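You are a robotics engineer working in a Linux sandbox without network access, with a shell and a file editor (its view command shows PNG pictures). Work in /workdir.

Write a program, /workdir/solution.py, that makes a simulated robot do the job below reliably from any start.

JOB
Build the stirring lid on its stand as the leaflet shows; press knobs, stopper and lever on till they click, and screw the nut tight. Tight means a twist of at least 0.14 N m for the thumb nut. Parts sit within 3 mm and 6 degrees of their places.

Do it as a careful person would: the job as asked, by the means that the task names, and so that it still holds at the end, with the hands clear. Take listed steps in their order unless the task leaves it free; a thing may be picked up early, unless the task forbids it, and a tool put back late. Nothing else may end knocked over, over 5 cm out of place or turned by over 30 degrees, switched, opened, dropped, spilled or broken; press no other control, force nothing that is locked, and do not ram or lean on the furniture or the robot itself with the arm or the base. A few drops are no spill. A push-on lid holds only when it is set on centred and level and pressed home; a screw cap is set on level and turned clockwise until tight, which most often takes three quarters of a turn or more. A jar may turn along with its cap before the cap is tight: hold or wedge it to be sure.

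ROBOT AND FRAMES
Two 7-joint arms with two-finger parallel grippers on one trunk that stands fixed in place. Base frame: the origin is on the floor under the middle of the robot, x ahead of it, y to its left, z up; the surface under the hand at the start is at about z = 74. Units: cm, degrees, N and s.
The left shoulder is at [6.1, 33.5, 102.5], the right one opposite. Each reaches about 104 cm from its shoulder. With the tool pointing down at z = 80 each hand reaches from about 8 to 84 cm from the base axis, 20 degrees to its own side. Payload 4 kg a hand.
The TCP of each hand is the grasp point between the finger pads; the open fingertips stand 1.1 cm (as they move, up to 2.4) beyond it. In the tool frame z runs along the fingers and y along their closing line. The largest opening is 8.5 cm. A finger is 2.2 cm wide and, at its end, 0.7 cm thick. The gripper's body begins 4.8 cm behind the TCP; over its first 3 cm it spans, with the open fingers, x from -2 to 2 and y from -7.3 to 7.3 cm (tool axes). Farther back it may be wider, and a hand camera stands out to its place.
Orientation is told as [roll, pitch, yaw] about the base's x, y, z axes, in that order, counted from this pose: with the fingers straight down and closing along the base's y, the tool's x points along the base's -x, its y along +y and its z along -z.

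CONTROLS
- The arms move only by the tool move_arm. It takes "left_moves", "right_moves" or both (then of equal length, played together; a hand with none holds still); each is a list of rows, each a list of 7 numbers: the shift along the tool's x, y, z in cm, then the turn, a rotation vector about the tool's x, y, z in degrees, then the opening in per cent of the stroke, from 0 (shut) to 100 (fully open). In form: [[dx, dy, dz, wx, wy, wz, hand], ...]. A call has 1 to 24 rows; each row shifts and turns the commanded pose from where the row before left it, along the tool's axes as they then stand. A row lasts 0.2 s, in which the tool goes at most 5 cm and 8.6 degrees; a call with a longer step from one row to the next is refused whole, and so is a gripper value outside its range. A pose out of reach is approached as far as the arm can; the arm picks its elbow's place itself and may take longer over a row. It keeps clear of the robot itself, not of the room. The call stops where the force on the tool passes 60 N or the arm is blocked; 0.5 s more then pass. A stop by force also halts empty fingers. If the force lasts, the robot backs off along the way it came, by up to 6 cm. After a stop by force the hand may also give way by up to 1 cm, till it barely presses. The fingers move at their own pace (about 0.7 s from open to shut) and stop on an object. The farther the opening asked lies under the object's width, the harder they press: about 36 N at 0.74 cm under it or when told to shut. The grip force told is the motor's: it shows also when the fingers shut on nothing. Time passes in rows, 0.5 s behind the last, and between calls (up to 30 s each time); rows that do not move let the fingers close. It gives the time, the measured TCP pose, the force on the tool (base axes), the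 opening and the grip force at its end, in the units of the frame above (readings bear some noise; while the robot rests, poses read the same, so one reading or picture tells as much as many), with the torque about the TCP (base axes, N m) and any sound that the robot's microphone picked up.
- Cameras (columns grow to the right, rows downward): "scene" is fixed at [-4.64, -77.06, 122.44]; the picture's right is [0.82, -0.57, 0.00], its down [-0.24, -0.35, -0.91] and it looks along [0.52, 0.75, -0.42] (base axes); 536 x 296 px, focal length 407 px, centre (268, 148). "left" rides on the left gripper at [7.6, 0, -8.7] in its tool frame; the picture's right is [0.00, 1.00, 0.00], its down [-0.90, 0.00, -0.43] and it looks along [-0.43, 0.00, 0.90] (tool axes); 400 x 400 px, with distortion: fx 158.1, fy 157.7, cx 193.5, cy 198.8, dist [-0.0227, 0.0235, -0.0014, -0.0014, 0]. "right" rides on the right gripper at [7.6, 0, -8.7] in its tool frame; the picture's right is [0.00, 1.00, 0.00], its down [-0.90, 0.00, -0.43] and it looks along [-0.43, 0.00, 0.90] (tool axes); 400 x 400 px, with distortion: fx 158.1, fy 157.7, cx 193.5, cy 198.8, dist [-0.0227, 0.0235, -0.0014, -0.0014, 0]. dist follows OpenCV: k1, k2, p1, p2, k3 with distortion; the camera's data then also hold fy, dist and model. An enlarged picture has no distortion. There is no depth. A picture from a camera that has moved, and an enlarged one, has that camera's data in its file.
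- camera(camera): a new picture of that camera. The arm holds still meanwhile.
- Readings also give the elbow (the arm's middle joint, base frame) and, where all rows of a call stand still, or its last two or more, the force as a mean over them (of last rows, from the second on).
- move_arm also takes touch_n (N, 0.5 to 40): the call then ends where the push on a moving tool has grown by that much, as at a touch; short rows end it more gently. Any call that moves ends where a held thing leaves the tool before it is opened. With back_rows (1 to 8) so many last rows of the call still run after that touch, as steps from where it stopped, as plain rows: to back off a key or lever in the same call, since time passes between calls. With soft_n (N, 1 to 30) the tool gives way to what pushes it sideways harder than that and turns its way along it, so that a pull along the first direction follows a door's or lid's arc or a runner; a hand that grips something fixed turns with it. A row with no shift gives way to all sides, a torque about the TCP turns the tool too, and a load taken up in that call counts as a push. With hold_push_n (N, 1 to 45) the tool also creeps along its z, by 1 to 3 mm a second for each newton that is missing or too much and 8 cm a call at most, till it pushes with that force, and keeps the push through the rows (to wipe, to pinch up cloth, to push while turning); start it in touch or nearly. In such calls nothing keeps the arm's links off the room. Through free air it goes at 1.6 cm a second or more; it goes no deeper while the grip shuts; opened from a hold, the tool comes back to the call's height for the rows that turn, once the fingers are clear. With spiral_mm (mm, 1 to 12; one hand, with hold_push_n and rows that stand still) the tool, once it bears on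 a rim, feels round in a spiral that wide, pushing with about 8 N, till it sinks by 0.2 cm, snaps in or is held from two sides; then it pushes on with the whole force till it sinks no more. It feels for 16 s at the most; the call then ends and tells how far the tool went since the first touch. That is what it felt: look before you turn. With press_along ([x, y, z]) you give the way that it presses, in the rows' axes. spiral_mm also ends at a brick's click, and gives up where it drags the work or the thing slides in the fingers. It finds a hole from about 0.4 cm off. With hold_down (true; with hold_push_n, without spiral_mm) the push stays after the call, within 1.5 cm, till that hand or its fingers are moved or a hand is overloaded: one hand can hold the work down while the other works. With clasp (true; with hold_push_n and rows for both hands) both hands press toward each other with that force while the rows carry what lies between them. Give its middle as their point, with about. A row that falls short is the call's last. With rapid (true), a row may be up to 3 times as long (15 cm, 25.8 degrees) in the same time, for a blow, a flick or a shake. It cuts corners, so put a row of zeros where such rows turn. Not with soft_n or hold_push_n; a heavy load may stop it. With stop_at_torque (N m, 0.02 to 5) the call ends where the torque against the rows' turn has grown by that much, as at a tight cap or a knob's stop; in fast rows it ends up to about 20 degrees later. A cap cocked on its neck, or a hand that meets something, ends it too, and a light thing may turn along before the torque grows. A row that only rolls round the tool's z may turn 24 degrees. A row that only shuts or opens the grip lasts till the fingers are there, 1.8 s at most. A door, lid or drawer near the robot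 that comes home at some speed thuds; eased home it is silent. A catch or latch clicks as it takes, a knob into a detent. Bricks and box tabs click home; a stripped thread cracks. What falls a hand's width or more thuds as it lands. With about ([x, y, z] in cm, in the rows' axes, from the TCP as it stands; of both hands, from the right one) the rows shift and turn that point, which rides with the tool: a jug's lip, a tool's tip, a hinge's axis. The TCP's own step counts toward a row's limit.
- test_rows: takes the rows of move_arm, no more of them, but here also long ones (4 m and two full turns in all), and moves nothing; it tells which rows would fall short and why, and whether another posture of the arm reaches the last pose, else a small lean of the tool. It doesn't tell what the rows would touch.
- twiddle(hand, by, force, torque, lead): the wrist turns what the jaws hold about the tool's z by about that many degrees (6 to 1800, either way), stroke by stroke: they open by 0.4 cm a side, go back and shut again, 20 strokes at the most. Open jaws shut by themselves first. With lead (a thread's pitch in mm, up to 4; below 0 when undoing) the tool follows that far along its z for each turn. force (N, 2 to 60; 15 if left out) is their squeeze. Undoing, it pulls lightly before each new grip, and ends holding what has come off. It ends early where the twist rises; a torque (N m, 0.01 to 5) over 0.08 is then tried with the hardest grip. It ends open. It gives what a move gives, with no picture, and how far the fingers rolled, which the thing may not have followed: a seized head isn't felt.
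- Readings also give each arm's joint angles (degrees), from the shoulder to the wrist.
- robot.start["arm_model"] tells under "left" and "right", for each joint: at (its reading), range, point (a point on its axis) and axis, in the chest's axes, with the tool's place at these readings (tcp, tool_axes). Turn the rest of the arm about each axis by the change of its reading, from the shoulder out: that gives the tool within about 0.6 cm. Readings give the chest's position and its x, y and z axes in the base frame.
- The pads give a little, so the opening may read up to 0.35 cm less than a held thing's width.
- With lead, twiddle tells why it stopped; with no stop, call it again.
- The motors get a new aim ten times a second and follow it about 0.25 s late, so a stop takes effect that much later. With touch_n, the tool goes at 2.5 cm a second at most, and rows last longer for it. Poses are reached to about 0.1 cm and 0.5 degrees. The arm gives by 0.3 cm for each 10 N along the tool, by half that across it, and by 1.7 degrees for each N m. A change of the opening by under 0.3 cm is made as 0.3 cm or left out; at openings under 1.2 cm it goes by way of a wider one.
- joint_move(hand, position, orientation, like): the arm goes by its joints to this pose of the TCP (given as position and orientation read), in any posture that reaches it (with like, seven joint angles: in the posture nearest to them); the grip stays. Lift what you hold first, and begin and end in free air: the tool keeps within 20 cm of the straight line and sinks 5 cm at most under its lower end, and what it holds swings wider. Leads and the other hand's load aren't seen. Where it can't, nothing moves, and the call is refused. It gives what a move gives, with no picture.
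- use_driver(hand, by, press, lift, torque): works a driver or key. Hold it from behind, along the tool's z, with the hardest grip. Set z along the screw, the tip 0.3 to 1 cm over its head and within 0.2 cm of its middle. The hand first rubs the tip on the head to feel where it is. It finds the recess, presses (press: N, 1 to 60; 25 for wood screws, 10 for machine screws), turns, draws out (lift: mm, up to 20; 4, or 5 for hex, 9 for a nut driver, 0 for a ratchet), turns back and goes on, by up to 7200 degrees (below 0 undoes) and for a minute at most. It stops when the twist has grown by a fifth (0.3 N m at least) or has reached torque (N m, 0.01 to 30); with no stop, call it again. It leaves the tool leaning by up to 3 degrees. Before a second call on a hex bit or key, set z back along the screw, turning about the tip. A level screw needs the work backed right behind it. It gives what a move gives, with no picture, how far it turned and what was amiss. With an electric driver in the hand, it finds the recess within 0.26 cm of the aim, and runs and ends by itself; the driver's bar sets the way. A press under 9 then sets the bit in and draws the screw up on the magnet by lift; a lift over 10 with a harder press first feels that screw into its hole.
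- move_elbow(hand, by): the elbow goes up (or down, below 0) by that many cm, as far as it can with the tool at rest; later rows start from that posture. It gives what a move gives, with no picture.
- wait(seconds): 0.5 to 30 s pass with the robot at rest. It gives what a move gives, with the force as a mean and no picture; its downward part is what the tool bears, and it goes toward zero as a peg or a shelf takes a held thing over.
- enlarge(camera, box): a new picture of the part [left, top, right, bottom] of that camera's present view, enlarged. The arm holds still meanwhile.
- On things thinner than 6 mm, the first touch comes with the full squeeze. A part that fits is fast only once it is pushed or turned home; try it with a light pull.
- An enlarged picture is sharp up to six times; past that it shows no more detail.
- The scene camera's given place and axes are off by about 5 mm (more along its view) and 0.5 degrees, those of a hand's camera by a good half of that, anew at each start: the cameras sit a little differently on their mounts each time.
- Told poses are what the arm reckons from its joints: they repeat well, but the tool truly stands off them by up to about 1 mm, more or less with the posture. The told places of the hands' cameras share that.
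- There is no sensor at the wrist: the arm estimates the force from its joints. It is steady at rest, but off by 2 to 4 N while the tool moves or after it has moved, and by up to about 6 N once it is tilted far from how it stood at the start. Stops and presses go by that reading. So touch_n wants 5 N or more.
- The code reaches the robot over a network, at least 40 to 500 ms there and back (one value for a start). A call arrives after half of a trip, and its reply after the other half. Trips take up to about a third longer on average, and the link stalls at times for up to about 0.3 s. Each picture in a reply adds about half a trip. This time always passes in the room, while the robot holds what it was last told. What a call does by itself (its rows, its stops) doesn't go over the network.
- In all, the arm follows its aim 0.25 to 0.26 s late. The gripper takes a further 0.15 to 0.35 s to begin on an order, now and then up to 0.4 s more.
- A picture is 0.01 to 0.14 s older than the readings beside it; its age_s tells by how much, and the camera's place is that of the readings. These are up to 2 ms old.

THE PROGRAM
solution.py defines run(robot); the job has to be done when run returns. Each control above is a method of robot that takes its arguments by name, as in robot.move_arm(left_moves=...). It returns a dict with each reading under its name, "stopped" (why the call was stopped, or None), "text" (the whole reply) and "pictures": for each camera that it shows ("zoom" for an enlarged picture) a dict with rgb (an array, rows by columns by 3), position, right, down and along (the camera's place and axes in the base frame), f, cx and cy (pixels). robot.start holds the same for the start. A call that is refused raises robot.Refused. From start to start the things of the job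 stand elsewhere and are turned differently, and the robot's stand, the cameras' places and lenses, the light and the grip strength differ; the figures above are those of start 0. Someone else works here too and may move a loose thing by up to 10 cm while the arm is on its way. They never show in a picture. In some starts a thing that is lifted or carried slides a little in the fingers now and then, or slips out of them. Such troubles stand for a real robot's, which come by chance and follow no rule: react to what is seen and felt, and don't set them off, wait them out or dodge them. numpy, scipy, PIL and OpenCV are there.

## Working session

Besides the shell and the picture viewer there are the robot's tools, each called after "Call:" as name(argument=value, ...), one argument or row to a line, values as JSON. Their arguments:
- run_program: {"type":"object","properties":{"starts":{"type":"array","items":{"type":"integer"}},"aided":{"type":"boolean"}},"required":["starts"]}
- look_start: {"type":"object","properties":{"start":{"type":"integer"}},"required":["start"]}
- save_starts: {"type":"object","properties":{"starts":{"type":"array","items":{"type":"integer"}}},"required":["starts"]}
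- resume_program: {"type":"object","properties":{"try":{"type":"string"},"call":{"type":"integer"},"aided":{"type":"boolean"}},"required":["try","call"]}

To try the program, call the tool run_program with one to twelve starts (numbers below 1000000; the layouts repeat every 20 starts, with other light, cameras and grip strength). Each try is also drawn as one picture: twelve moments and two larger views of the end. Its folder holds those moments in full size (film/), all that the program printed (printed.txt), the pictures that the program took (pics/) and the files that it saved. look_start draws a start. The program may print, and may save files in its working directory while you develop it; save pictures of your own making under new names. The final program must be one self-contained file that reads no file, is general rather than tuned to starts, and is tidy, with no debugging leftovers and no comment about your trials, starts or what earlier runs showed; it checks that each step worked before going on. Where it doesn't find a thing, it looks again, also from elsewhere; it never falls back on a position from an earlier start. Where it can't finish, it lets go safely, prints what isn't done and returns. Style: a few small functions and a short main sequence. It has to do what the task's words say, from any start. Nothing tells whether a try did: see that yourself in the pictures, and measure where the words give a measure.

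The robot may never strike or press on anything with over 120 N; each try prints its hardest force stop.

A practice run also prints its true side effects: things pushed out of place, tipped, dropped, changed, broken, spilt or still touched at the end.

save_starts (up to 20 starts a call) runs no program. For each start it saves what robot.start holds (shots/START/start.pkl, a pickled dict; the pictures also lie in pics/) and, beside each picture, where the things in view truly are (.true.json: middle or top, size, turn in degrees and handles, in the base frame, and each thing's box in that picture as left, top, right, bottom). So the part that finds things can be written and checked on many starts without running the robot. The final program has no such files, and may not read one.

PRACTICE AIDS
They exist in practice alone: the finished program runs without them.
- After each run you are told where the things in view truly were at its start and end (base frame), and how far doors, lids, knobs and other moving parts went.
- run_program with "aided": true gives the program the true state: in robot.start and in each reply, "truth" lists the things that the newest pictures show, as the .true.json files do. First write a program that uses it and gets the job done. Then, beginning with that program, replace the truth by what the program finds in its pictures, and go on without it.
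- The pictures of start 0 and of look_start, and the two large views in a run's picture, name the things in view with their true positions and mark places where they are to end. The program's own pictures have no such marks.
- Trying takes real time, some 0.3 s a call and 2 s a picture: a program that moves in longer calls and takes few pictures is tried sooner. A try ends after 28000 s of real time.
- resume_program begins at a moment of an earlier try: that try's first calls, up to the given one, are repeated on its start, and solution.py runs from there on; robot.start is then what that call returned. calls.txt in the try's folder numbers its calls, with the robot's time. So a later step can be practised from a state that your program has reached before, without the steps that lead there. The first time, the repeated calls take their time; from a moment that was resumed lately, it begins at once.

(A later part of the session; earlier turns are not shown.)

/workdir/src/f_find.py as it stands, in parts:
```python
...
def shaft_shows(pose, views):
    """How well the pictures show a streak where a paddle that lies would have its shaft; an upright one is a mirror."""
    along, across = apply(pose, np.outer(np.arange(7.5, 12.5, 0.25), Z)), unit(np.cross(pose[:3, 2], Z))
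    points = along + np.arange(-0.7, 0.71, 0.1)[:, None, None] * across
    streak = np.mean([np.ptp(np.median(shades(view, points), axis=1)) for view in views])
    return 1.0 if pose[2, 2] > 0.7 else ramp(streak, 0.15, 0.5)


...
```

```bash
cd /workdir; sed -i 's/ramp(streak, 0.15, 0.5)/ramp(streak, 0.3, 0.8)/' src/f_find.py; cat src/a_geom.py src/b_shape.py src/c_view.py
```

```text
"""Builds the stirring lid on its stand, step by step as the leaflet shows.

Every part is found in the hand cameras by matching its shape, is stood upright where need be, is
measured again in the fingers, is set in its place by feel, and is looked at once more when let go.
Lengths are in cm, angles in degrees, and poses are 4 x 4 matrices in the base frame.
"""
import collections
import contextlib
import functools
import itertools

import cv2
import numpy as np
from scipy.spatial.transform import Rotation

X, Y, Z = np.eye(3)
IDENTITY = np.eye(4)


class Trouble(Exception):
    """A step did not work as it should."""


class Refusal(Trouble):
    """The robot would not do what it was asked."""


# ------------------------------------------------------------------------------------------ poses

def shift(x=0.0, y=0.0, z=0.0):
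    return placed(IDENTITY, (x, y, z))


def turn(axis, degrees=1.0):
    pose = IDENTITY.copy()
    pose[:3, :3] = cv2.Rodrigues(np.radians(degrees) * np.asarray(axis, float))[0]
    return pose


def frame(x, y, z, origin):
    pose = np.eye(4)
    pose[:3] = np.column_stack([x, y, z, origin])
    return pose


def inverse(pose):
    back = pose.T.copy()
    back[:3, 3], back[3, :3] = -pose[:3, 3] @ pose[:3, :3], 0
    return back


def apply(pose, points):
    return np.asarray(points, float) @ pose[:3, :3].T + pose[:3, 3]


def placed(pose, origin):
    """The same orientation at another place."""
    pose = pose.copy()
    pose[:3, 3] = origin
    return pose


def about(point, rotation):
    """The motion that turns things about a point."""
    return shift(*point) @ rotation @ shift(*-point)


def unit(vector):
    return vector / np.maximum(np.linalg.norm(vector, axis=-1, keepdims=True), 1e-12)


def angle(a, b):
    return np.degrees(np.arccos(np.clip(unit(a) @ unit(b), -1, 1)))


def swing(a, b):
    """The least turn that takes direction a to direction b."""
    axis = np.cross(a, b)
    if np.linalg.norm(axis) < 1e-9:
        axis = np.cross(a, [0.3, 0.5, 0.8])
    return turn(unit(axis), angle(a, b))


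def difference(a, b):
    """Shift and rotation vector from pose a to pose b, in the axes of a."""
    step = inverse(a) @ b
    return np.r_[step[:3, 3], Rotation.from_matrix(step[:3, :3]).as_rotvec(degrees=True)]


def stepped(pose, step):
    return pose @ placed(turn(step[3:]), step[:3])


def distance(a, b):
    return np.linalg.norm(a[:3, 3] - b[:3, 3])


def heading(vector):
    return np.degrees(np.arctan2(vector[1], vector[0]))


def wrapped(degrees, period=360.0):
    return (degrees + period / 2) % period - period / 2


# ----------------------------------------------------------------------------------------- shapes

class Piece:
    """A convex solid of one colour, lofted through counter-clockwise rings from the bottom up."""

    def __init__(self, colour, rings):
        self.colour, self.rings = colour, np.asarray(rings, float)
        self.corners = self.rings.reshape(-1, 3)
        around, upward = np.roll(self.rings, -1, axis=1) - self.rings, np.diff(self.rings, axis=0)
        sides = unit(np.cross(around[:-1] + around[1:], upward))
        cap = np.broadcast_to(unit(np.cross(around[0, 0], around[0, 1])), sides[:1].shape)
        faces = np.concatenate([-cap, sides, cap])
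        normals = np.vstack([-cap[0, :1], sides.reshape(-1, 3), cap[0, :1]])
        anchors = np.vstack([self.rings[0, :1], self.rings[:-1].reshape(-1, 3), self.rings[-1, :1]])
        self.planes = np.column_stack([normals, (normals * anchors).sum(axis=1)])
        level = np.concatenate([self.rings, around, faces[:-1], faces[1:]], axis=2)
        rising = np.concatenate([self.rings[:-1], upward, np.roll(sides, 1, axis=1), sides], axis=2)
        self.edges = np.concatenate([level, rising]).reshape(-1, 4, 3)

    def holds(self, points, margin=0.0):
        return (points @ self.planes[:, :3].T < self.planes[:, 3] + margin).all(axis=-1)

    def moved(self, pose):
        return Piece(self.colour, apply(pose, self.rings))


def lathe(colour, *profile, at=(0, 0), sides=32):
    """A solid of revolution through (radius, height) pairs."""
    around = np.linspace(0, 2 * np.pi, sides, endpoint=False)
    return Piece(colour, [np.column_stack([at[0] + radius * np.cos(around), at[1] + radius * np.sin(around),
                                           np.full(sides, height)]) for radius, height in profile])


def rod(colour, radius, bottom, top, at=(0, 0), sides=32):
    return lathe(colour, (radius, bottom), (radius, top), at=at, sides=sides)


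def prism(colour, outline, bottom, top):
    return Piece(colour, [[(*corner, height) for corner in outline] for height in (bottom, top)])


def block(colour, xs, ys, zs, bevel=0.0):
    (left, right), (near, far), (bottom, top) = sorted(xs), sorted(ys), zs
    levels = [(bevel, bottom), *([(0, bottom + bevel), (0, top - bevel)] if bevel else []), (bevel, top)]
    return Piece(colour, [[(left + cut, near + cut, z), (right - cut, near + cut, z),
                           (right - cut, far - cut, z), (left + cut, far - cut, z)] for cut, z in levels])


def beam(colour, start, end, width, bottom, top):
    start, end = np.array(start, float), np.array(end, float)
    across = unit(end - start)[::-1] * [-1, 1] * width / 2
    return prism(colour, [start - across, end - across, end + across, start + across], bottom, top)


def hoop(colour, inner, outer, bottom, top, sides=24):
    rays = [np.array([np.cos(a), np.sin(a)]) for a in np.linspace(0, 2 * np.pi, sides + 1)]
    return [prism(colour, [inner * a, outer * a, outer * b, inner * b], bottom, top) for a, b in zip(rays, rays[1:])]


class Shape:
    """A rigid thing made of convex pieces, with points spread along the edges of the coloured ones.

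    The first piece is the plainest patch of colour; `patch` leads from the middle to it. `creases` says whether
    edges within one colour show, and `sheen` how squarely a shiny face must be seen to show its own colour.
    """

    def __init__(self, pieces, spacing=0.15, creases=True, sheen=0.0):
        self.pieces, self.creases, self.sheen = pieces, creases, sheen
        self.corners = np.vstack([piece.corners for piece in pieces])
        self.middle = (self.corners.min(axis=0) + self.corners.max(axis=0)) / 2
        self.patch = pieces[0].corners.mean(axis=0) - self.middle
        self.radius = np.linalg.norm(self.corners - self.middle, axis=1).max()
        self.planes = np.vstack([piece.planes for piece in pieces])
        self.first_plane = np.cumsum([0] + [len(piece.planes) for piece in pieces[:-1]])
        self.first_corner = np.cumsum([0] + [len(piece.corners) for piece in pieces[:-1]])
        self.colours = np.array([piece.colour for piece in pieces])
        edges = np.vstack([piece.edges for piece in pieces])
        counts = np.maximum(np.round(np.linalg.norm(edges[:, 1], axis=1) / spacing), 1).astype(int)
        colours = np.repeat(np.repeat(self.colours, [len(piece.edges) for piece in pieces]), counts)
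        along = np.concatenate([(np.arange(count) + 0.5) / count for count in counts])
        edges = np.repeat(edges, counts, axis=0)
        self.skin = edges[:, 0] + along[:, None] * edges[:, 1]
        self.points, self.point_colours, edges = (values[colours != ""] for values in (self.skin, colours, edges))
        self.tangents, self.faces = unit(edges[:, 1]), edges[:, 2:]
        self.sharp = (self.faces[:, 0] * self.faces[:, 1]).sum(axis=1) < 0.6

    def entries(self, eye, points):
        """How far toward each point a ray from the eye enters each piece (1 is at the point)."""
        rate = (points - eye) @ self.planes[:, :3].T
        with np.errstate(divide="ignore", invalid="ignore"):
            cross = (self.planes[:, 3] - self.planes[:, :3] @ eye) / rate
        enter = np.maximum.reduceat(np.where(rate < 0, cross, 0), self.first_plane, axis=1)
        leave = np.minimum.reduceat(np.where(rate >= 0, cross, np.inf), self.first_plane, axis=1)
        return np.where(leave > enter, enter, np.inf)

    def outline(self, eye):
        """The edge points seen from the eye, the way out across each, and whether it bounds or creases a colour."""
        sight = unit(self.points - eye)
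        facing = -(self.faces * sight[:, None]).sum(axis=2)
        shown = facing > self.sheen * self.sharp[:, None]
        index = np.flatnonzero((shown[:, 0] != shown[:, 1]) | (shown[:, 0] & self.sharp & (facing.min(axis=1) > 0.1)))
        facing, shown, faces = facing[index], shown[index], self.faces[index]
        folded = facing.min(axis=1) > 0
        outward = unit(np.cross(sight[index], self.tangents[index]))
        averted = faces[np.arange(len(index)), facing.argmin(axis=1)]
        outward[(outward * averted).sum(axis=1) < 0] *= -1
        entries = self.entries(eye, self.points[index] + 0.04 * np.where(folded[:, None], faces.sum(axis=1), outward))
        gap = (entries.min(axis=1) - 1) * np.linalg.norm(self.points[index] - eye, axis=1)
        on_itself = np.isfinite(gap) & ~folded & (self.colours[entries.argmin(axis=1)] == self.point_colours[index])
        bounds, creases = ~shown.all(axis=1) & ~on_itself, (folded | on_itself) & self.creases
        clear = (gap > 0.25 * ~folded) & (bounds | creases)
        return index[clear], outward[clear], bounds[clear], creases[clear]


def fingertip(width):
    """How far the fingertips stand beyond the TCP at an opening."""
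    return np.sqrt(5.715 ** 2 - (width / 2 - 0.55) ** 2) - 3.266


@functools.cache
def fingers(width):
    """The fingers in the tool frame: two pads with rounded ends, each with a wider part behind it."""
    arc = np.radians(np.arange(0, 91, 18))
    corner = np.column_stack([0.6 + 0.5 * np.cos(arc), 0.5 * np.sin(arc) - 0.5])
    pad = prism("dark", [(1.1, -3.75), *corner, *corner[::-1] * [-1, 1], (-1.1, -3.75)], -0.65, 0)
    back = Piece("", [block("", (-1.1, 1.1), (-5.0, -0.9), (-1.4, 0)).rings[0],
                      block("", (-0.75, 0.75), (-5.0, -0.3), (-0.65, 0)).rings[0]])
    sides = [turn(Z, yaw) @ shift(0, width / 2, fingertip(width)) @ turn(X, 90) for yaw in (0, 180)]
    return Shape([piece.moved(side) for side in sides for piece in (pad, back)], 0.1, creases=False)

# ----------------------------------------------------------------------------------------- seeing

def ramp(value, none, full):
    return np.clip((value - none) / (full - none), 0, 1)


def disc(size):
    return cv2.getStructuringElement(cv2.MORPH_ELLIPSE, (size, size))


def tint(name, red, blue, light, glare):
    """How much pixels look like a colour, from log(red / green), log(blue / green), relative brightness and glare."""
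    warmth = red - blue
    if name == "blue":
        return ramp(-warmth, 0.35, 0.7)
    if name == "green":
        return ramp(-red, 0.1, 0.35) * ramp(-blue, 0.0, 0.2)
    if name == "red":
        return ramp(red + blue, 0.15, 0.5) * ramp(red, 0.3, 0.55)
    if name == "orange":
        return ramp(warmth, 0.65, 0.9) * ramp(red + blue / 3, 0.0, 0.1) * ramp(-blue - red / 2, 0.0, 0.15)
    if name in ("yellow", "brass", "gold coil"):
        return np.maximum(ramp(-blue - 1.6 * red, 0.05, 0.25) * ramp(red, -0.15, -0.05), glare * (name == "brass"))
    if name == "wood":
        return ramp(warmth, 0.35, 0.6)
    if name in ("white", "steel", "steel coil"):
        return ramp(abs(warmth) - 0.1 * (name == "steel"), 0.3, 0.1) * ramp(light, -1.0, 0.1)
    if name == "slate":
        return ramp(warmth, 0.1, -0.1) * ramp(light, 0.5, 0.2)
    return ramp(warmth, 0.3, 0.05) * ramp(light, 0.1, -0.3)


class View:
    """A picture with the place of its camera."""

    def __init__(self, picture, arm):
        self.rgb = picture["rgb"]
        self.smooth = cv2.GaussianBlur(self.rgb.astype(np.float32), (0, 0), 0.8)
        self.arm, self.told_tool, self.width = arm, arm.told, arm.width
        self.told = frame(picture["right"], picture["down"], picture["along"], picture["position"])
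        self.focal = picture["f"]
        self.centre = np.array([picture["cx"], picture["cy"]])
        self.tints = {}

    @property
    def camera(self):
        return self.told @ self.arm.mount

    @property
    def tool(self):
        return self.told_tool @ self.arm.skew

    def project(self, points):
        seen = apply(inverse(self.camera), points)
        return self.centre + self.focal * seen[..., :2] / np.maximum(seen[..., 2:], 1e-3)

    def scale(self, point):
        """Pixels to a cm at a point."""
        return self.focal / max(apply(inverse(self.camera), point)[2], 1.0)

    def ray(self, pixel):
        return self.camera[:3, :3] @ unit(np.r_[pixel - self.centre, self.focal])

    def shows(self, points, blockers=(), through_fingers=False):
        """Which points are in the picture, hidden neither by the fingers nor by the blockers."""
        pixels = self.project(points)
        shown = ((pixels > 4) & (pixels < np.array(self.rgb.shape[1::-1]) - 5)).all(axis=-1)
        eye = self.camera[:3, 3]
        rays = unit(points - eye)
        for shape, pose in [*blockers] + [(fingers(self.width), self.tool)] * (not through_fingers):
            near = shown & (np.linalg.norm(np.cross(rays, apply(pose, shape.middle) - eye), axis=1) < shape.radius)
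            if near.any():
                back = inverse(pose)
                shown[near] = shape.entries(apply(back, eye), apply(back, points[near])).min(axis=1) > 0.998
        return shown

    def likeness(self, colour):
        """A map of how much each pixel looks like a colour; the last few maps are kept."""
        if colour not in self.tints:
            self.tints = dict(list(self.tints.items())[-2:])
            red, green, blue = cv2.split(cv2.log(self.smooth * np.float32(self.arm.balance) + 6))
            light = (red + green + blue) / 3
            found = tint(colour, red - green, blue - green, light - np.median(light[::4, ::4]),
                         ramp(self.smooth[..., 1], 235, 250))
            if colour.endswith("coil"):
                found = cv2.morphologyEx(found, cv2.MORPH_CLOSE, disc(2 * int(self.focal / 120) + 3))
            self.tints[colour] = cv2.GaussianBlur(found, (0, 0), 0.8)
        return self.tints[colour]


def sample(image, pixels):
    return cv2.remap(image, pixels.astype(np.float32), None, cv2.INTER_LINEAR, borderMode=cv2.BORDER_REPLICATE)


def shades(view, points):
    """The logarithm of the brightness at a grid of points."""
    return np.log(sample(view.smooth, view.project(points)).sum(axis=2) + 10)


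def drawn_outline(shape, pose, view, blockers):
    """The outline as a picture should show it: edge points, pixels, outward normals, and which bound or crease."""
    index, outward, bounds, creases = shape.outline(apply(inverse(pose), view.camera[:3, 3]))
    keep = view.shows(apply(pose, shape.points[index]), blockers, shape is fingers(view.width))
    index, outward = index[keep], outward[keep]
    pixels, ahead, beside = (view.project(apply(pose, shape.points[index] + 0.01 * way))
                             for way in (0, shape.tangents[index], outward))
    normals = unit(ahead - pixels)[:, ::-1] * [1, -1]
    normals *= np.sign(((beside - pixels) * normals).sum(axis=1))[:, None]
    return index, pixels, normals, bounds[keep], creases[keep]


def edge_profiles(view, colours, across, normals, bounds, creases):
    """Along lines of pixels across an outline: how steeply the picture changes, and how well the colours fit."""
    like = np.zeros(across.shape[:2])
    for colour in set(colours):
        like[colours == colour] = sample(view.likeness(colour), across[colours == colour])
    beside = 1.2 * normals[:, None, ::-1] * [1, -1]
    profile = sum(sample(view.smooth, across + side * beside) for side in (-1, 0, 1)) / 3
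    slope = np.linalg.norm(profile[:, 4:-2] - profile[:, 2:-4], axis=2)
    if colours[0].endswith("coil"):
        slope = 60 * np.clip(like[:, 2:-4] - like[:, 4:-2], 0, None)
    drop = np.clip(like[:, :-6] + like[:, 1:-5] - like[:, 5:-1] - like[:, 6:], 0, None) / 2
    return slope, drop * bounds[:, None] + 0.45 * np.sqrt(like[:, :-6] * like[:, 6:]) * creases[:, None]


def find_edges(shape, pose, view, reach, blockers=()):
    """Looks across the outline for the picture's edges: model points, pixels, normals and strengths."""
    index, pixels, normals, bounds, creases = drawn_outline(shape, pose, view, blockers)
    if not len(index):
        return np.zeros((0, 3)), pixels, pixels, np.zeros(0)
    reach = max(reach * view.scale(apply(pose, shape.points[index].mean(axis=0))), 2.5)
    steps = np.arange(-int(reach) - 4, int(reach) + 5)
    across = pixels[:, None] + steps[:, None] * normals[:, None]
    slope, drop = edge_profiles(view, shape.point_colours[index], across, normals, bounds, creases)
    score = np.sqrt(slope) * drop * np.exp(-0.5 * (steps[3:-3] / reach) ** 2)
    peaks = (slope[:, 1:-1] >= slope[:, :-2]) & (slope[:, 1:-1] > slope[:, 2:])
    rows, best = np.arange(len(index)), (score[:, 1:-1] * peaks).argmax(axis=1) + 1
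    before, peak, after = (slope[rows, best + side] for side in (-1, 0, 1))
    offset = steps[3:-3][best] + np.clip(0.5 * (before - after) / np.minimum(before - 2 * peak + after, -1e-6), -1, 1)
    strength = ramp(drop[rows, best], 0.05, 0.4) * ramp(peak, 2, 8) * peaks[rows, best - 1]
    return shape.points[index], pixels + offset[:, None] * normals, normals, strength


def settle(misses, weights, tolerances, step, spread):
    """Robust least squares: the step that brings the misses to nothing, held near zero within the spread."""
    for _ in range(4):
        now = misses(step)
        slopes = np.column_stack([(misses(step + 0.01 * way) - now) / 0.01 for way in np.eye(len(step))])
        trust = weights / (1 + (now / tolerances) ** 2) ** 2
        normal = slopes.T @ (trust[:, None] * slopes) + np.diag(spread ** -2.0)
        step = step - np.linalg.solve(normal, slopes.T @ (trust * now) + step / spread ** 2)
    return step


def adjust(sightings, place, spread, reach, blockers=(), step=None):
    """Finds the step for which place(step) lays each (shape, view) on the edges seen, and the share that agrees."""
    step = np.zeros(len(spread)) if step is None else step
    scales = [view.scale(apply(pose, shape.middle)) for (shape, view), pose in zip(sightings, place(step))]

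    def misses(step):
        return np.concatenate([((view.project(apply(pose, points)) - pixels) * normals).sum(axis=1)
                               for (_, view), pose, (points, pixels, normals, _) in zip(sightings, place(step), edges)])

    for span in (reach, reach * 0.6, reach * 0.35, 0.1, 0.06):
        edges = [find_edges(shape, pose, view, span, blockers) for (shape, view), pose in zip(sightings, place(step))]
        counts = [len(edge[3]) for edge in edges]
        if sum(counts) < 8:
            return step, 0.0
        strength = np.concatenate([edge[3] for edge in edges])
        tolerances = np.maximum(0.6 * span * np.repeat(scales, counts), 1.0)
        weights = strength * 60 / np.maximum(np.repeat(counts, counts), 40)
        step = settle(misses, weights, tolerances, step, np.array(spread))
    return step, float(np.mean(strength * (abs(misses(step)) < 1.5 * tolerances)))


# How far a fit may move a thing: along x, y and z, and about them.
FREE = (1.0, 1.0, 1.0, 15.0, 15.0, 15.0)
LEVEL = (1.0, 1.0, 1.0, 0.01, 0.01, 15.0)
SLIDING = (1.0, 1.0, 0.001, 0.01, 0.01, 15.0)


def fit(shape, pose, views, spread=FREE, pivot=None, reach=0.4, blockers=()):
    """Moves a shape, within a spread in a pivot's axes, onto the pictures; gives the pose and the share that agrees."""
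    pivot = shift(*apply(pose, shape.middle)) if pivot is None else pivot
    local = inverse(pivot) @ pose

    def place(step):
        """The arm's own errors let each picture stand off a little by itself."""
        pose = stepped(pivot, step[:6]) @ local
        return [shift(*view.told[:3, :2] @ own) @ pose for view, own in zip(views, step[6:].reshape(-1, 2))]

    play = [0.05 if len(views) > 1 else 0.001] * 2 * len(views)
    step, share = adjust([(shape, view) for view in views], place, [*spread, *play], reach, blockers)
    return stepped(pivot, step[:6]) @ local, share


def refit(shape, pose, views, spread, pivot=None, blockers=()):
    """Fits a shape close to where it should be, unless a place farther off agrees clearly better."""
    near, far = (fit(shape, pose, views, spread, pivot, reach, blockers) for reach in (0.12, 0.4))
    return far if far[1] > near[1] + 0.15 else near


def stencil(shape, pose, eye, density, half):
    """Weights that add up how a colour fills a shape's silhouette, less how it fills the rim round it."""
    middle, rays = apply(pose, shape.middle), apply(pose, shape.corners) - eye
    shadow = (eye + rays * (middle[2] - eye[2]) / rays[:, 2:] - middle)[:, :2]
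    corners = (16 * (half + density * shadow)).astype(np.int32)
    mask = np.zeros((2 * half + 1,) * 2, np.uint8)
    for piece, pixels in zip(shape.pieces, np.split(corners, shape.first_corner[1:])):
        if piece.colour == shape.colours[0]:
            cv2.fillConvexPoly(mask, cv2.convexHull(pixels), 1, cv2.LINE_8, 4)
    band = cv2.dilate(mask, disc(2 * max(int(0.3 * density), 2) + 1)) - mask
    return (mask / max(mask.sum(), 1) - band / max(band.sum(), 1)).astype(np.float32)


def match(shape, turns, middle, views, slack):
    """Slides a shape's silhouettes over the pictures, laid flat at its height; gives scored poses, best first."""
    span = 1.3 * shape.radius + 0.5
    density = min(40 / span, 16)
    half, room = int(span * density), int(slack * density)
    ticks = np.arange(-half - room, half + room + 1) / density
    ground = middle + np.stack(np.meshgrid(ticks, ticks, 0), axis=-1)[:, :, 0]
    flat = [(view.camera[:3, 3], sample(view.likeness(shape.colours[0]), view.project(ground))) for view in views]
    found = []
    for pose in turns:
        pose = placed(pose, middle - pose[:3, :3] @ shape.middle)
        normal, pull, total = 0.001 * np.eye(3), 0.001 * middle, 0.0
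        for eye, like in flat:
            scores = cv2.matchTemplate(like, stencil(shape, pose, eye, density, half), cv2.TM_CCORR)
            _, score, _, spot = cv2.minMaxLoc(scores)
            ray = unit(ground[spot[1] + half, spot[0] + half] - eye)
            across = np.eye(3) - np.outer(ray, ray)
            normal, pull, total = normal + across, pull + across @ eye, total + score
        found.append((total / len(views), shift(*(np.linalg.solve(normal, pull) - middle)) @ pose))
    return sorted(found, key=lambda pair: -pair[0])
```

```bash
cd /workdir; cat src/d_arm.py src/e_parts.py src/f_find.py
```

```text
# ------------------------------------------------------------------------------------------- arms

STROKE = 8.5
DOWN = np.diag([-1.0, 1.0, -1.0, 1.0])
CAMERA = frame(Y, [-0.9026, 0, -0.4304], [-0.4304, 0, 0.9026], [7.6, 0, -8.7])


class Kinematics:
    """Postures of a seven-joint arm, from the robot's own model of it."""

    def __init__(self, model, chest, outward):
        self.points = np.array(model["point"]) + chest
        self.axes = np.array(model["axis"])
        self.at = np.array(model["at"])
        self.range = np.array(model["range"])
        self.tool = frame(*model["tool_axes"], np.array(model["tcp"]) + chest)
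        self.outward = outward
        straight = self.links(np.zeros(7))
        axes = np.array([link[:3, :3] @ axis for link, axis in zip(straight, self.axes)])
        self.signs = np.sign(np.where(np.arange(7) % 2, axes[:, 1], axes[:, 2]))
        self.straight_tool = (straight[-1] @ self.tool)[:3, :3]
        self.shoulder = np.r_[self.points[0, :2], self.points[1, 2]]
        ends = [self.shoulder, self.points[3], self.points[5], self.tool[:3, 3]]
        self.lengths = np.linalg.norm(np.diff(ends, axis=0), axis=1)

    def links(self, joints):
        turns = map(turn, unit(self.axes), joints - self.at)
        return list(itertools.accumulate(map(about, self.points, turns), np.matmul))

    def pose(self, joints):
        return self.links(joints)[-1] @ self.tool

    def follow(self, joints, tool):
        """The posture that an arm comes to when it goes from some joint angles straight to a pose."""
        for _ in range(4):
            now = self.pose(joints)
            rates = np.column_stack([difference(now, self.pose(joints + way)) for way in np.eye(7)])
            joints = joints + np.linalg.lstsq(rates, difference(now, tool), rcond=0.01)[0]
        return joints

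    def postures(self, tool):
        """The elbow-up postures that reach a pose, and how awkward each is."""
        upper, fore, hand = self.lengths
        wrist = tool[:3, 3] - hand * tool[:3, 2]
        span = np.linalg.norm(wrist - self.shoulder)
        crowded = np.linalg.norm(wrist - [self.shoulder * [1, -1, 1], [-3, 0, 112]], axis=1).min() < 15
        if crowded or not (1.0 + abs(upper - fore) < span < upper + fore - 1.5 and -25 < wrist[1] * self.outward < 52):
            return np.zeros((0, 7)), np.zeros(0)
        along = unit(wrist - self.shoulder)
        side = unit(np.cross(Z, along))
        foot = (span ** 2 + upper ** 2 - fore ** 2) / (2 * span)
        swivel = np.arange(-30.0, 51.0, 5.0)
        out = (np.outer(np.cos(np.radians(swivel)), np.cross(along, side))
               + np.outer(np.sin(np.radians(swivel)), side * self.outward))
        elbow = foot * along + np.sqrt(upper ** 2 - foot ** 2) * out
        z = unit(elbow)
        y = unit(np.cross(z, span * along - elbow))
        arm = np.stack([np.cross(y, z), y, z], axis=2)
        bend = angle(elbow[0], span * along - elbow[0])
        hand = (arm @ turn(Y, bend)[:3, :3]).transpose(0, 2, 1) @ tool[:3, :3] @ self.straight_tool.T
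        joints = self.signs * np.column_stack([euler_zyz(arm), np.full(len(z), bend), euler_zyz(hand)])
        room = np.minimum(joints - self.range[:, 0], self.range[:, 1] - joints)
        room = np.column_stack([room + [0, 0, 0, 3, 0, 0, 0], abs(joints[:, 5]) - 8])
        cost = (np.clip(1 - room / 25, 0, None) ** 2).sum(axis=1) * 3 + ((swivel - 5) / 40) ** 2
        sideways = (self.shoulder + elbow)[:, 1] * self.outward
        good = (room.min(axis=1) > 7) & (sideways < 50) & (sideways > -8)
        return joints[good], cost[good]


def euler_zyz(turns):
    return np.degrees(np.column_stack([np.arctan2(turns[:, 1, 2], turns[:, 0, 2]),
                                       np.arccos(np.clip(turns[:, 2, 2], -1, 1)),
                                       np.arctan2(turns[:, 2, 1], -turns[:, 2, 0])]))


class Arm:
    """One arm with its gripper and its camera.

    `mount`, `skew` and `balance` correct the camera's told place, the hand's told axes and the colours.
    `held` is the thing in the fingers and `hold` its pose in the tool frame; `shunned` are poses that did not work.
    """

    def __init__(self, robot, side, readings):
        self.robot, self.side, self.readings = robot, side, readings
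        self.outward = 1 if side == "left" else -1
        self.kinematics = Kinematics(robot.start["arm_model"][side], robot.start["chest position"], self.outward)
        self.opening = STROKE
        self.mount, self.skew, self.balance = IDENTITY, IDENTITY, np.ones(3)
        self.held, self.hold, self.gripped = None, None, 0.0
        self.clicks, self.shunned = 0, []

    def reading(self, name):
        return np.array(self.readings[f"{self.side}_{name}"])

    @property
    def told(self):
        tool = np.eye(4)
        tool[:3, :3] = Rotation.from_euler("xyz", self.reading("orientation"), degrees=True).as_matrix()
        return placed(tool @ DOWN, self.reading("position"))

    @property
    def pose(self):
        return self.told @ self.skew

    @property
    def width(self):
        return float(self.reading("gripper_width"))

    def call(self, name, **arguments):
        """Uses one of the robot's controls, and takes note of the readings, of clicks and of a slip."""
        try:
            reply = getattr(self.robot, name)(**arguments)
        except self.robot.Refused as refusal:
            raise Refusal(f"the robot refused a move: {refusal}") from None
        self.readings.update(reply)
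        self.clicks += "snap" in reply["text"]
        if self.held and "left the tool" in (reply["stopped"] or ""):
            raise Trouble(f"the {self.held.kind.name} slipped in the fingers")
        return reply

    def lost_hold(self):
        return self.width < self.gripped - 0.5 or self.reading("grasp_force") < 0.5

    def release(self):
        """Notes that the part in the fingers stays where it now is."""
        if self.held:
            self.held.pose, self.held = self.pose @ self.hold, None

    def rows(self, steps, **options):
        """Plays steps of the tool; gives the last reply."""
        rows = [[*map(float, step), 100 * self.opening / STROKE] for step in steps]
        for first in range(0, len(rows), 24):
            reply = self.call("move_arm", **{f"{self.side}_moves": rows[first:first + 24]}, **options)
            if reply["stopped"]:
                break
        return reply

    def move(self, *goals, pace=4.0, **options):
        """Goes in straight lines, at most `pace` cm a row, and comes to rest at each goal."""
        steps, now = [], self.told
        for goal in goals:
            start, whole = now, difference(now, goal @ inverse(self.skew))
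            count = int(max(np.linalg.norm(whole[:3]) / pace, np.linalg.norm(whole[3:]) / 8.0)) + 1
            for done in range(1, count + 1):
                after = stepped(start, whole * done / count)
                steps.append(difference(now, after))
                now = after
            steps.append(np.zeros(6))
        return self.rows(steps, **options)

    def grip(self, opening):
        self.opening = float(np.clip(opening, 0, STROKE))
        return self.rows([np.zeros(6)])

    def posture(self, tool):
        """The best posture for a pose and its cost, or None if the pose is out of reach or shunned."""
        joints, cost = self.kinematics.postures(tool)
        failed = any(distance(tool, pose) < 4 and abs(tool - pose)[:3, :3].max() < 0.3 for pose in self.shunned)
        if failed or not len(joints):
            return None
        cost = cost + (((joints - self.reading("joint angles")) / 200) ** 2).sum(axis=1)
        return joints[cost.argmin()], cost.min()

    def swing_to(self, tool, joints):
        angles = Rotation.from_matrix((tool @ DOWN)[:3, :3]).as_euler("xyz", degrees=True)
        return self.call("joint_move", hand=self.side, position=tool[:3, 3].tolist(),
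                         orientation=angles.tolist(), like=joints.tolist())

    def look(self, point, radius):
        """An enlarged picture of what lies within the radius of a point."""
        seen = apply(inverse(self.told @ CAMERA @ self.mount), point)
        slope = seen[:2] / seen[2]
        half = np.clip(158 * radius / seen[2] * np.sqrt(1 + slope @ slope), 33, 199)
        middle = np.clip([193.5, 198.8] + 158 * slope, half, 400 - half)
        return View(self.picture(*(middle - half), *(middle + half)), self)

    def panorama(self):
        """One sharp picture of all that lies ahead of the fingers, put together from enlarged ones."""
        whole, focal, centre = np.zeros((800, 1160, 3), np.uint8), 495.0, np.array([580.0, 600.0])
        for left, top in itertools.product((0, 128, 256), (0, 128)):
            tile = self.picture(left, top, left + 136, top + 136)
            zoom = focal / tile["f"]
            onto = np.column_stack([zoom * np.eye(2), centre - zoom * np.array([tile["cx"], tile["cy"]])])
            cv2.warpAffine(tile["rgb"], onto, whole.shape[1::-1], whole, borderMode=cv2.BORDER_TRANSPARENT)
        return View({**tile, "rgb": whole, "f": focal, "cx": centre[0], "cy": centre[1]}, self)

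    def picture(self, *box):
        return self.call("enlarge", camera=self.side, box=[int(round(edge)) for edge in box])["pictures"]["zoom"]


# ------------------------------------------------------------------------------------------ parts

class Kind:
    """What is known of a sort of thing: its shape, its symmetry, how it may lie and where to hold it.

    A grip is (middle, closing axis, width, half sizes of the touched patch); the first is the best.
    `rests` are the tilts in which it lies on a flat top, upright first; `leans` are others it may have.
    `stands` are the tilts in which the hand may set it down.
    `hole` says that only a blind hole in its underside tells its two ends apart.
    `contrast` is how well its colour stands out from the table's.
    """

    def __init__(self, name, shape, spins=1, flips=False, rests=(), leans=(), stands=(), grips=(), hole=False,
                 contrast=1.0):
        self.name, self.shape, self.grips, self.hole, self.contrast = name, shape, grips, hole, contrast
        self.round = spins > 4
        self.rests, self.leans = [np.eye(4), *rests], list(leans)
        self.stands = stands or self.rests
        self.flip = shift(z=shape.corners[:, 2].max() + shape.corners[:, 2].min()) @ turn(X, 180)
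        self.symmetries = np.array([turn(Z, 360 * spin / spins) @ flip for spin in range(spins)
                                    for flip in [np.eye(4), self.flip][:1 + flips]])

    def nearest(self, pose, other):
        """Of all poses that look like one pose, that which is turned least from another."""
        alike = pose @ self.symmetries
        pose = alike[(alike[:, :3, :3] * other[:3, :3]).sum(axis=(1, 2)).argmax()]
        return pose @ turn(Z, difference(pose, other)[5] * self.round)


def turned(name, pieces, width, band, flips=False, hole=False, **looks):
    """A round part, held by a band of its side or from end to end."""
    shape = Shape(pieces, 0.1, **looks)
    height, (low, high) = 2 * shape.middle[2], band
    return Kind(name, shape, 24, flips, hole=hole, rests=[turn(Y, tilt) for tilt in (90, 180)[:2 - flips]],
                leans=[turn(Y, tilt) for tilt in (45, 135)[:2 - flips]],
                stands=[turn(Y, tilt) for tilt in ((0, 15, 30, 90) if width > 0.85 * height else (0, 90))],
                grips=[((0, 0, (low + high) / 2), Y, width, (0, 0, (high - low) / 2)),
                       ((0, 0, height / 2), Z, height, (width / 4, width / 4, 0))])


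def pin(colour, radius, bottom, top, at=(0, 0)):
    return lathe(colour, (radius, bottom), (radius, top - 0.12), (radius - 0.08, top), at=at, sides=16)


def radial_grips(heights, width, half, yaws=range(0, 180, 30)):
    return [((0, 0, height), turn(Z, yaw)[:3, 1], width, (0, 0, half)) for height in heights for yaw in yaws]


PAIR = (-1, 1)
SIDES = [turn(X, 90), turn(X, -90), turn(X, 180)]
KNOB_PINS = [(3.0, 3.8), (-3.0, 3.8), (-3.0, -3.8), (3.0, -3.8)]
PADDLE_HOLDER = (7.7, -4.97)

STAND = Kind("stand", Shape([
    block("slate", (-7.24, 9.72), (-6.98, 6.98), (0, 1.0), 0.06), *hoop("white", 5.02, 5.75, 8.13, 8.15),
    *[block("yellow", (6.3, 7.28), (1.24 * side, 1.8 * side), (8.15, 8.9)) for side in PAIR],
    block("", (6.3, 7.28), (-1.8, 1.8), (1.0, 8.15)), rod("", 1.0, 1.0, 2.9, sides=12),
    *[block("", (2.3 * side, 3.3 * side), (-0.8, 0.8), (1.0, 4.2)) for side in PAIR],
    *[rod("", 0.3, 1.0, 7.6, (3.8 * x, 3.8 * y), 8) for x in PAIR for y in PAIR]], 0.4, creases=False))
SMALL_BOARD = Kind("board of small parts", Shape([
    block("wood", (-10.95, 10.95), (-10.95, 10.95), (0, 1.2), 0.05), rod("dark", 0.75, 1.2, 1.95, (3.46, -7.8), 16),
    *[rod("", 0.25, 1.2, 2.05, (-7.53, y), 12) for y in (-7.8, -2.6, 2.6, 7.8)],
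    rod("", 0.36, 1.2, 2.4, (-2.03, 2.6), 12), rod("", 0.26, 1.2, 2.25, (-2.03, -2.6), 12),
    block("", (1.96, 4.96), (7.2, 8.4), (1.2, 1.9)), block("", (7.77, 9.15), (-5, -4), (1.2, 2.4))],
    0.5, creases=False))
LARGE_BOARD = Kind("board of large parts", Shape([
    block("wood", (-12.7, 12.7), (-11.45, 11.45), (0, 1.2), 0.05), rod("dark", 0.88, 1.2, 3.25, PADDLE_HOLDER, 16),
    *[block("", (5.0, 10.4), (y - 0.3, y + 0.3), (1.2, 2.0)) for y in (3.45, 8.25)]], 0.5, creases=False))
LEAFLET = Kind("leaflet", Shape([block("white", (0, 0.3), (-21.3, 21.3), (z, z + 2)).moved(turn(Y, 29))
                                 for z in range(0, 34, 2)], 1.5, creases=False))

PADDLE = Kind("paddle", Shape([
    block("steel", (-3.58, 3.58), (-0.15, 0.15), (2.35, 5.2), 0.05), rod("steel", 0.6, 2.4, 5.7, sides=16),
    lathe("steel", (0.4, 12.6), (0.4, 13.3), (0.3, 13.5), sides=16), rod("", 0.39, 0, 12.7, sides=16)],
    0.15, sheen=0.3), spins=2, contrast=0.6,
    rests=[turn(X, 91.5) @ turn(Z, roll) for roll in (7, -7)] + [turn(Y, 111.4)],
    leans=[turn(X, 100) @ turn(Z, roll) for roll in (45, -45)],
    stands=[turn(X, 90) @ turn(Z, roll) for roll in (0, 20, -20)] + [turn(Y, 105) @ turn(Z, 20)],
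    grips=radial_grips([11.6], 0.8, 1.5) + radial_grips([7.8, 0.9], 0.8, 0.8, range(0, 180, 10)))
LID = Kind("lid", Shape([
    rod("white", 5.9, 0.7, 1.3, sides=48), block("white", (5.7, 11.2), (-1.1, 1.1), (0.8, 1.8), 0.1),
    rod("white", 1.1, 1.2, 2.1), rod("white", 0.7, 1.2, 2.1, (0, 3.6), 24), rod("", 4.95, 0, 0.7),
    *[pin("white", 0.3, 1.2, 2.3, at) for at in KNOB_PINS], pin("white", 0.35, 1.2, 2.5, (4.6, 0)),
    pin("white", 0.25, 1.7, 2.8, (9.2, 0)), block("dark", (-5.2, -3.2), (-1, 1), (1.89, 1.9)),
    block("", (-5.7, -2.5), (-1.5, 1.5), (1.2, 1.5)),
    *[block("", (-5.75, -2.45), (1.5 * side, 1.78 * side), (1.2, 2.3)) for side in PAIR],
    *[block("", (1.55 * side - 4.1, 1.75 * side - 4.1), (-1.4, 1.4), (1.2, 2.1)) for side in PAIR]], 0.2),
    grips=radial_grips([1.7], 2.2, 0.4) + [((9.8, 0, 1.3), Y, 2.2, (1.0, 0, 0.4))])
KNOB = turned("knob", [lathe("blue", (0.79, 0.53), (0.79, 1.73), (0.58, 1.95)), rod("blue", 0.755, 0, 0.7)],
              1.5, (0.2, 1.75), hole=True)
STOPPER = turned("stopper", [lathe("white", (0.655, 0.75), (0.655, 2.07), (0.53, 2.18)),
                             lathe("white", (0.29, 0), (0.38, 0.16), (0.38, 0.75))], 1.3, (0.8, 2.05))
SHUTTER = Kind("shutter", Shape([
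    block("dark", (-1.5, 1.5), (-1.4, 1.4), (0, 0.3)), block("dark", (-0.83, 0.83), (-0.58, 0.58), (0.2, 1.6)),
    pin("dark", 0.24, 1.5, 2.5)], 0.12), spins=2, rests=[turn(X, 119), turn(Y, 121)], leans=[turn(X, 60), turn(Y, 60)],
    stands=[IDENTITY, turn(X, 35), turn(Y, 35), turn(X, 119), turn(Y, 121)],
    grips=[((0, 0, 1.0), Y, 1.2, (0.8, 0, 0.55)), ((0, 0, 1.0), X, 1.7, (0, 0.55, 0.55)),
           ((0, 0, 0.15), Y, 2.8, (1.2, 0, 0.15)), ((0, 0, 0.15), X, 3.0, (0, 1.2, 0.15))])
SHORT_SPRING = turned("short spring", [rod("gold coil", 0.46, 0.02, 1.13)], 1.0, (0.05, 1.1), flips=True, creases=False)
LEVER = Kind("lever", Shape([
    rod("red", 0.8, 0, 2.2), pin("red", 0.245, 2.1, 3.0), block("red", (0.5, 2.37), (-0.69, 0.69), (1.21, 2.08), 0.06),
    block("red", (2.25, 5.78), (-0.88, 0.88), (1.84, 2.38), 0.06)], 0.15),
    rests=[turn(Y, 20.3), *SIDES[:2]], leans=SIDES[2:], stands=[turn(Y, 10), *SIDES[:2]],
    grips=[((0, 0, 1.2), Y, 1.6, (0, 0, 0.95)), ((2.5, 0, 1.8), X, 6.6, (0, 0.3, 0.5))])
SEAL = turned("seal", [rod("orange", 0.96, 0, 0.8)], 1.9, (0, 0.8), flips=True)
LONG_SPRING = turned("long spring", [rod("steel coil", 0.64, 0.08, 1.72), rod("", 0.1, 0, 1.8, sides=4)],
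                     1.4, (0.1, 1.7), flips=True, creases=False)
LINK = Kind("link frame", Shape([
    *[rod("yellow", 0.66, 0, 0.7, (4.35 * end, 0), 24) for end in PAIR],
    *[beam("yellow", (3.95 * x, 0.41 * y), (2.2 * x, 1.9 * y), 0.38, 0, 0.68) for x in PAIR for y in PAIR],
    *[beam("yellow", (-2.2, 1.9 * y), (2.2, 1.9 * y), 0.38, 0, 0.68) for y in PAIR]], 0.25),
    spins=2, flips=True, leans=SIDES[:1], grips=[((0, 0, 0.35), Y, 4.2, (1.5, 0, 0.35))])
WASHER = turned("washer", [rod("brass", 1.06, 0, 0.4)], 2.1, (0, 0.4), flips=True, sheen=0.55)
BAR = Kind("drive bar", Shape([
    rod("green", 0.9, 0, 1.0), block("green", (-2.96, 2.96), (-0.37, 0.37), (0.01, 0.99))], 0.15),
    spins=2, flips=True, leans=SIDES[:1], stands=[IDENTITY, turn(X, 40)],
    grips=[((0, 0, 0.5), Y, 1.8, (0, 0, 0.5)), ((0, 0, 0.5), X, 6.0, (0, 0.35, 0.45))])
NUT = turned("thumb nut", [lathe("dark", (1.19, 0), (1.22, 1.5), (0.85, 1.68))], 2.4, (0.1, 1.5), hole=True, sheen=0.55)

FIXTURES = [STAND, SMALL_BOARD, LARGE_BOARD, LEAFLET]
LOW_PARTS = [SHUTTER, SHORT_SPRING, WASHER, BAR]
PLAINEST_FIRST = [LID, LINK, PADDLE, LEVER, BAR, KNOB, SEAL, WASHER, SHUTTER, NUT, STOPPER, LONG_SPRING, SHORT_SPRING]

# The leaflet's steps in their order: a part, what it goes on, its pose there, and how far it slides down to it.
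Seat = collections.namedtuple("Seat", "kind base pose lead click", defaults=[False])
SEATS = [
    Seat(PADDLE, STAND, shift(z=1.0), 1.9),
    Seat(LID, STAND, shift(z=7.48), 7.0),
    *[Seat(KNOB, LID, shift(*at, 1.3), 1.0, click=True) for at in KNOB_PINS],
    Seat(STOPPER, LID, shift(0, 3.6, 1.35), 0.75, click=True),
    Seat(SHUTTER, LID, shift(-4.1, 0, 1.9), 0.4),
    Seat(SHORT_SPRING, LID, shift(9.2, 0, 1.8), 1.0),
    Seat(LEVER, LID, shift(4.6, 0, 1.3), 1.2, click=True),
    Seat(SEAL, LID, shift(z=2.1), 4.9),
    Seat(LONG_SPRING, LID, shift(z=2.9), 4.1),
    Seat(LINK, LID, shift(0.25, 0, 3.5), 0.9),
    Seat(WASHER, LID, shift(z=4.7), 2.3),
    Seat(BAR, LID, shift(z=5.1), 1.9),
    Seat(NUT, LID, shift(z=6.1), 0.9)]


class Thing:
    """A thing on the table and where it was last seen."""

    def __init__(self, kind, pose=None):
        self.kind, self.shape, self.pose = kind, kind.shape, pose
        self.fitted = False

    @property
    def middle(self):
        return apply(self.pose, self.shape.middle)


def hand_boxes(width):
    """Boxes round the gripper in the tool frame: the fingertips, the knuckles, and all that is behind them."""
    half, tip = width / 2, fingertip(width)
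    tips = [((-1.1, half, tip - 3.75), (1.1, half + 0.68, tip)),
            ((-0.8, half, tip - 3.75), (0.8, half + 1.35, tip - 0.45))]
    knuckles = [((-1.95, half + 0.3, tip - 7.0), (1.95, half + 3.3, tip - 3.7))]
    rest = [((-2.0, 0, -10.0), (2.0, 7.3, -4.5)), ((-5.2, 0, -13.0), (3.8, 3.8, -7.9)),
            ((3.8, 0, -11.7), (10.2, 2.0, -7.9)), ((-4.5, 0, -17.0), (8.3, 4.5, -13.0)),
            ((-4.7, 0, -37.0), (4.7, 4.7, -17.0))]
    return np.array(tips), np.array(knuckles), np.array(rest)


@functools.cache
def hand_points(width):
    """Points over the surfaces of the fingertips, of the knuckles and of the rest of the hand."""
    def cover(boxes, spacing):
        found = []
        for low, high in boxes:
            axes = [np.linspace(a, b, int((b - a) / spacing) + 2) for a, b in zip(low, high)]
            grid = np.stack(np.meshgrid(*axes), axis=-1).reshape(-1, 3)
            found.append(grid[((grid == low) | (grid == high)).any(axis=1)])
        return np.vstack(found + [points * [1, -1, 1] for points in found])

    return [cover(boxes, spacing) for boxes, spacing in zip(hand_boxes(width), (0.45, 0.9, 2.2))]


class Relief:
    """How high things stand over each spot of the table, as they are and widened by three margins."""

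    CORNER, CELL, SIZE = np.array([5.0, -90.0]), 0.1, (1900, 950)
    EXACT, TIGHT, EASY, LOOSE = range(4)

    def __init__(self, things, table):
        exact = np.full(self.SIZE, table, np.float32)
        pieces = [apply(thing.pose, piece.corners) for thing in things for piece in thing.shape.pieces]
        for corners in sorted(pieces, key=lambda corners: corners[:, 2].max()):
            cells = (16 * (corners[:, :2] - self.CORNER) / self.CELL).astype(np.int32)
            cv2.fillConvexPoly(exact, cv2.convexHull(cells), float(corners[:, 2].max()), cv2.LINE_4, 4)
        self.maps = [exact, *[cv2.dilate(exact, margin) for margin in (disc(3), disc(9), np.ones((23, 23)))]]

    def height(self, points, margin):
        cells = np.rint((points[..., :2] - self.CORNER) / self.CELL).astype(int)
        rows, columns = np.clip(cells[..., 1], 0, self.SIZE[0] - 1), np.clip(cells[..., 0], 0, self.SIZE[1] - 1)
        return self.maps[margin][rows, columns]

    def gaps(self, tools, points, margin):
        """For each pose of the tool, how far the lowest of its points is above what lies under it."""
        spread = points @ tools[:, :3, :3].transpose(0, 2, 1) + tools[:, None, :3, 3]
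        return (spread[..., 2] - self.height(spread, margin)).min(axis=1)


# ---------------------------------------------------------------------------------- telling things

CROSS = 0.5 * np.array([0 * X, X, -X, Y, -Y])


def candidates(kind, views, level, blockers=()):
    """Places where the pictures show a patch of a kind's colour and about its size."""
    colour = kind.shape.colours[0]
    own = np.vstack([piece.corners for piece in kind.shape.pieces if piece.colour == colour])
    radius = np.sort(np.ptp(own, axis=0))[1] / 2
    found = []
    for view in views:
        eye = view.camera[:3, 3]
        shrink = min(4 * (eye[2] - level) / (radius * view.focal), 1.0)
        like = cv2.resize(view.likeness(colour), None, fx=shrink, fy=shrink, interpolation=cv2.INTER_AREA)
        blob = cv2.GaussianBlur(like, (0, 0), 2.5) - cv2.GaussianBlur(like, (0, 0), 6.0)
        for row, column in np.argwhere((blob == cv2.dilate(blob, np.ones((7, 7)))) & (blob > 0.06)):
            ray = view.ray((np.array([column, row]) + 0.5) / shrink - 0.5)
            point = eye + ray * (level - eye[2]) / ray[2]
            if ray[2] < -0.4 and view.shows(point + CROSS, blockers).sum() > 3:
                found.append((blob[row, column], point))
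    places = []
    for _, point in sorted(found, key=lambda pair: -pair[0]):
        if all(np.linalg.norm(point - other) > max(radius, 1.0) for other in places):
            places.append(point)
    return places


def attitudes(kind, tilt):
    """A tilt turned to every heading that makes a difference."""
    if kind.round and abs(tilt[2, 2]) > 0.99:
        return [tilt]
    return [turn(Z, yaw) @ tilt for yaw in range(0, 360, 15 if kind.shape.radius < 4 else 6)]


def hole_shows(kind, pose, views, blockers):
    """Evidence that the end which the pose takes for the underside has the hole; the other end is evenly lit."""
    rings = [radius * turn(Z, yaw)[:3, 0] for radius in (0.18, 0.31, 0.4, 0.47) for yaw in range(0, 360, 20)]
    evidence = 0.0
    for view, (sign, end) in itertools.product(views, ((1, pose), (-1, pose @ kind.flip))):
        points = apply(end, np.multiply(rings, kind.shape.corners[:, 0].max()))
        if angle(view.camera[:3, 3] - end[:3, 3], -end[:3, 2]) < 57 and view.shows(points, blockers).all():
            evidence += sign * np.clip(shades(view, points[None]).std() - 0.23, -0.15, 0.15)
    return evidence


def seated(kind, pose, views, relief, blockers):
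    """Fits a thing without changing its tilt, set down on the top that it is nearest to."""
    pose, _ = fit(kind.shape, pose, views, LEVEL, reach=0.5, blockers=blockers)
    corners = apply(pose, kind.shape.corners)
    foot = corners[:, 2].min()
    drops = relief.height(corners[corners[:, 2] < foot + 0.05], Relief.EXACT) - foot
    drop = drops[abs(drops).argmin()]
    if abs(drop) > 0.35:
        return pose, fit(kind.shape, pose, views, LEVEL, reach=0.2, blockers=blockers)[1] - 0.15
    return fit(kind.shape, shift(z=drop) @ pose, views, SLIDING, reach=0.2, blockers=blockers)


def distinct(ranks, count):
    """The best few of some scored poses that are turned well away from one another."""
    chosen = []
    for score, pose in ranks:
        if len(chosen) < count and all(np.linalg.norm(difference(pose, other)[3:]) > 40 for _, other in chosen):
            chosen.append((score, pose))
    return chosen


def stripes(views, point):
    """How much fine texture the pictures show at a point, which tells a steel coil from a white stopper."""
    ticks = np.arange(-0.42, 0.43, 0.06)
    grid = np.stack(np.meshgrid(ticks, ticks, 0), axis=-1)[:, :, 0]
    patches = [shades(view, point + grid @ view.camera[:3, :3].T) for view in views]
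    return np.mean([np.std(patch - cv2.GaussianBlur(patch, (0, 0), 2)) for patch in patches])


def shaft_shows(pose, views):
    """How well the pictures show a streak where a paddle that lies would have its shaft; an upright one is a mirror."""
    along, across = apply(pose, np.outer(np.arange(7.5, 12.5, 0.25), Z)), unit(np.cross(pose[:3, 2], Z))
    points = along + np.arange(-0.7, 0.71, 0.1)[:, None, None] * across
    streak = np.mean([np.ptp(np.median(shades(view, points), axis=1)) for view in views])
    return 1.0 if pose[2, 2] > 0.7 else ramp(streak, 0.3, 0.8)


def recognise(kind, middle, views, relief, blockers):
    """The likeliest pose of a thing of this kind near a point, and how well it explains the pictures."""
    ranked = [match(kind.shape, attitudes(kind, tilt), middle, views,
                    slack=max(1.5, 2.5 * np.linalg.norm(tilt[:2, :3] @ kind.shape.patch)))
              for tilt in kind.rests + kind.leans]
    best = max(ranks[0][0] for ranks in ranked)
    if best < 0.3 * kind.contrast:
        return ranked[0][0][1], 0.0
    tried = []
    for number, ranks in enumerate(ranked):
        for score, pose in distinct(ranks, 1 if kind.round else 4):
            if score < 0.85 * best:
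                continue
            if number < len(kind.rests):
                tried.append(seated(kind, pose, views, relief, blockers))
            pose, share = fit(kind.shape, pose, views, blockers=blockers)
            tried.append((pose, share - 0.12))
    if kind is PADDLE:
        ends_swapped = max(tried, key=lambda pair: pair[1])[0] @ shift(z=7.55) @ turn(Y, 180)
        pose, share = fit(kind.shape, ends_swapped, views, blockers=blockers)
        tried = [(pose, share * shaft_shows(pose, views)) for pose, share in [*tried, (pose, share - 0.12)]]
    pose, share = max(tried, key=lambda pair: pair[1])
    if kind in (STOPPER, LONG_SPRING):
        share *= ramp(stripes(views, apply(pose, kind.shape.middle)), 0.18 if kind is STOPPER else 0.05, 0.11)
    return pose, share * ramp(best / kind.contrast, 0.2, 0.6)
```

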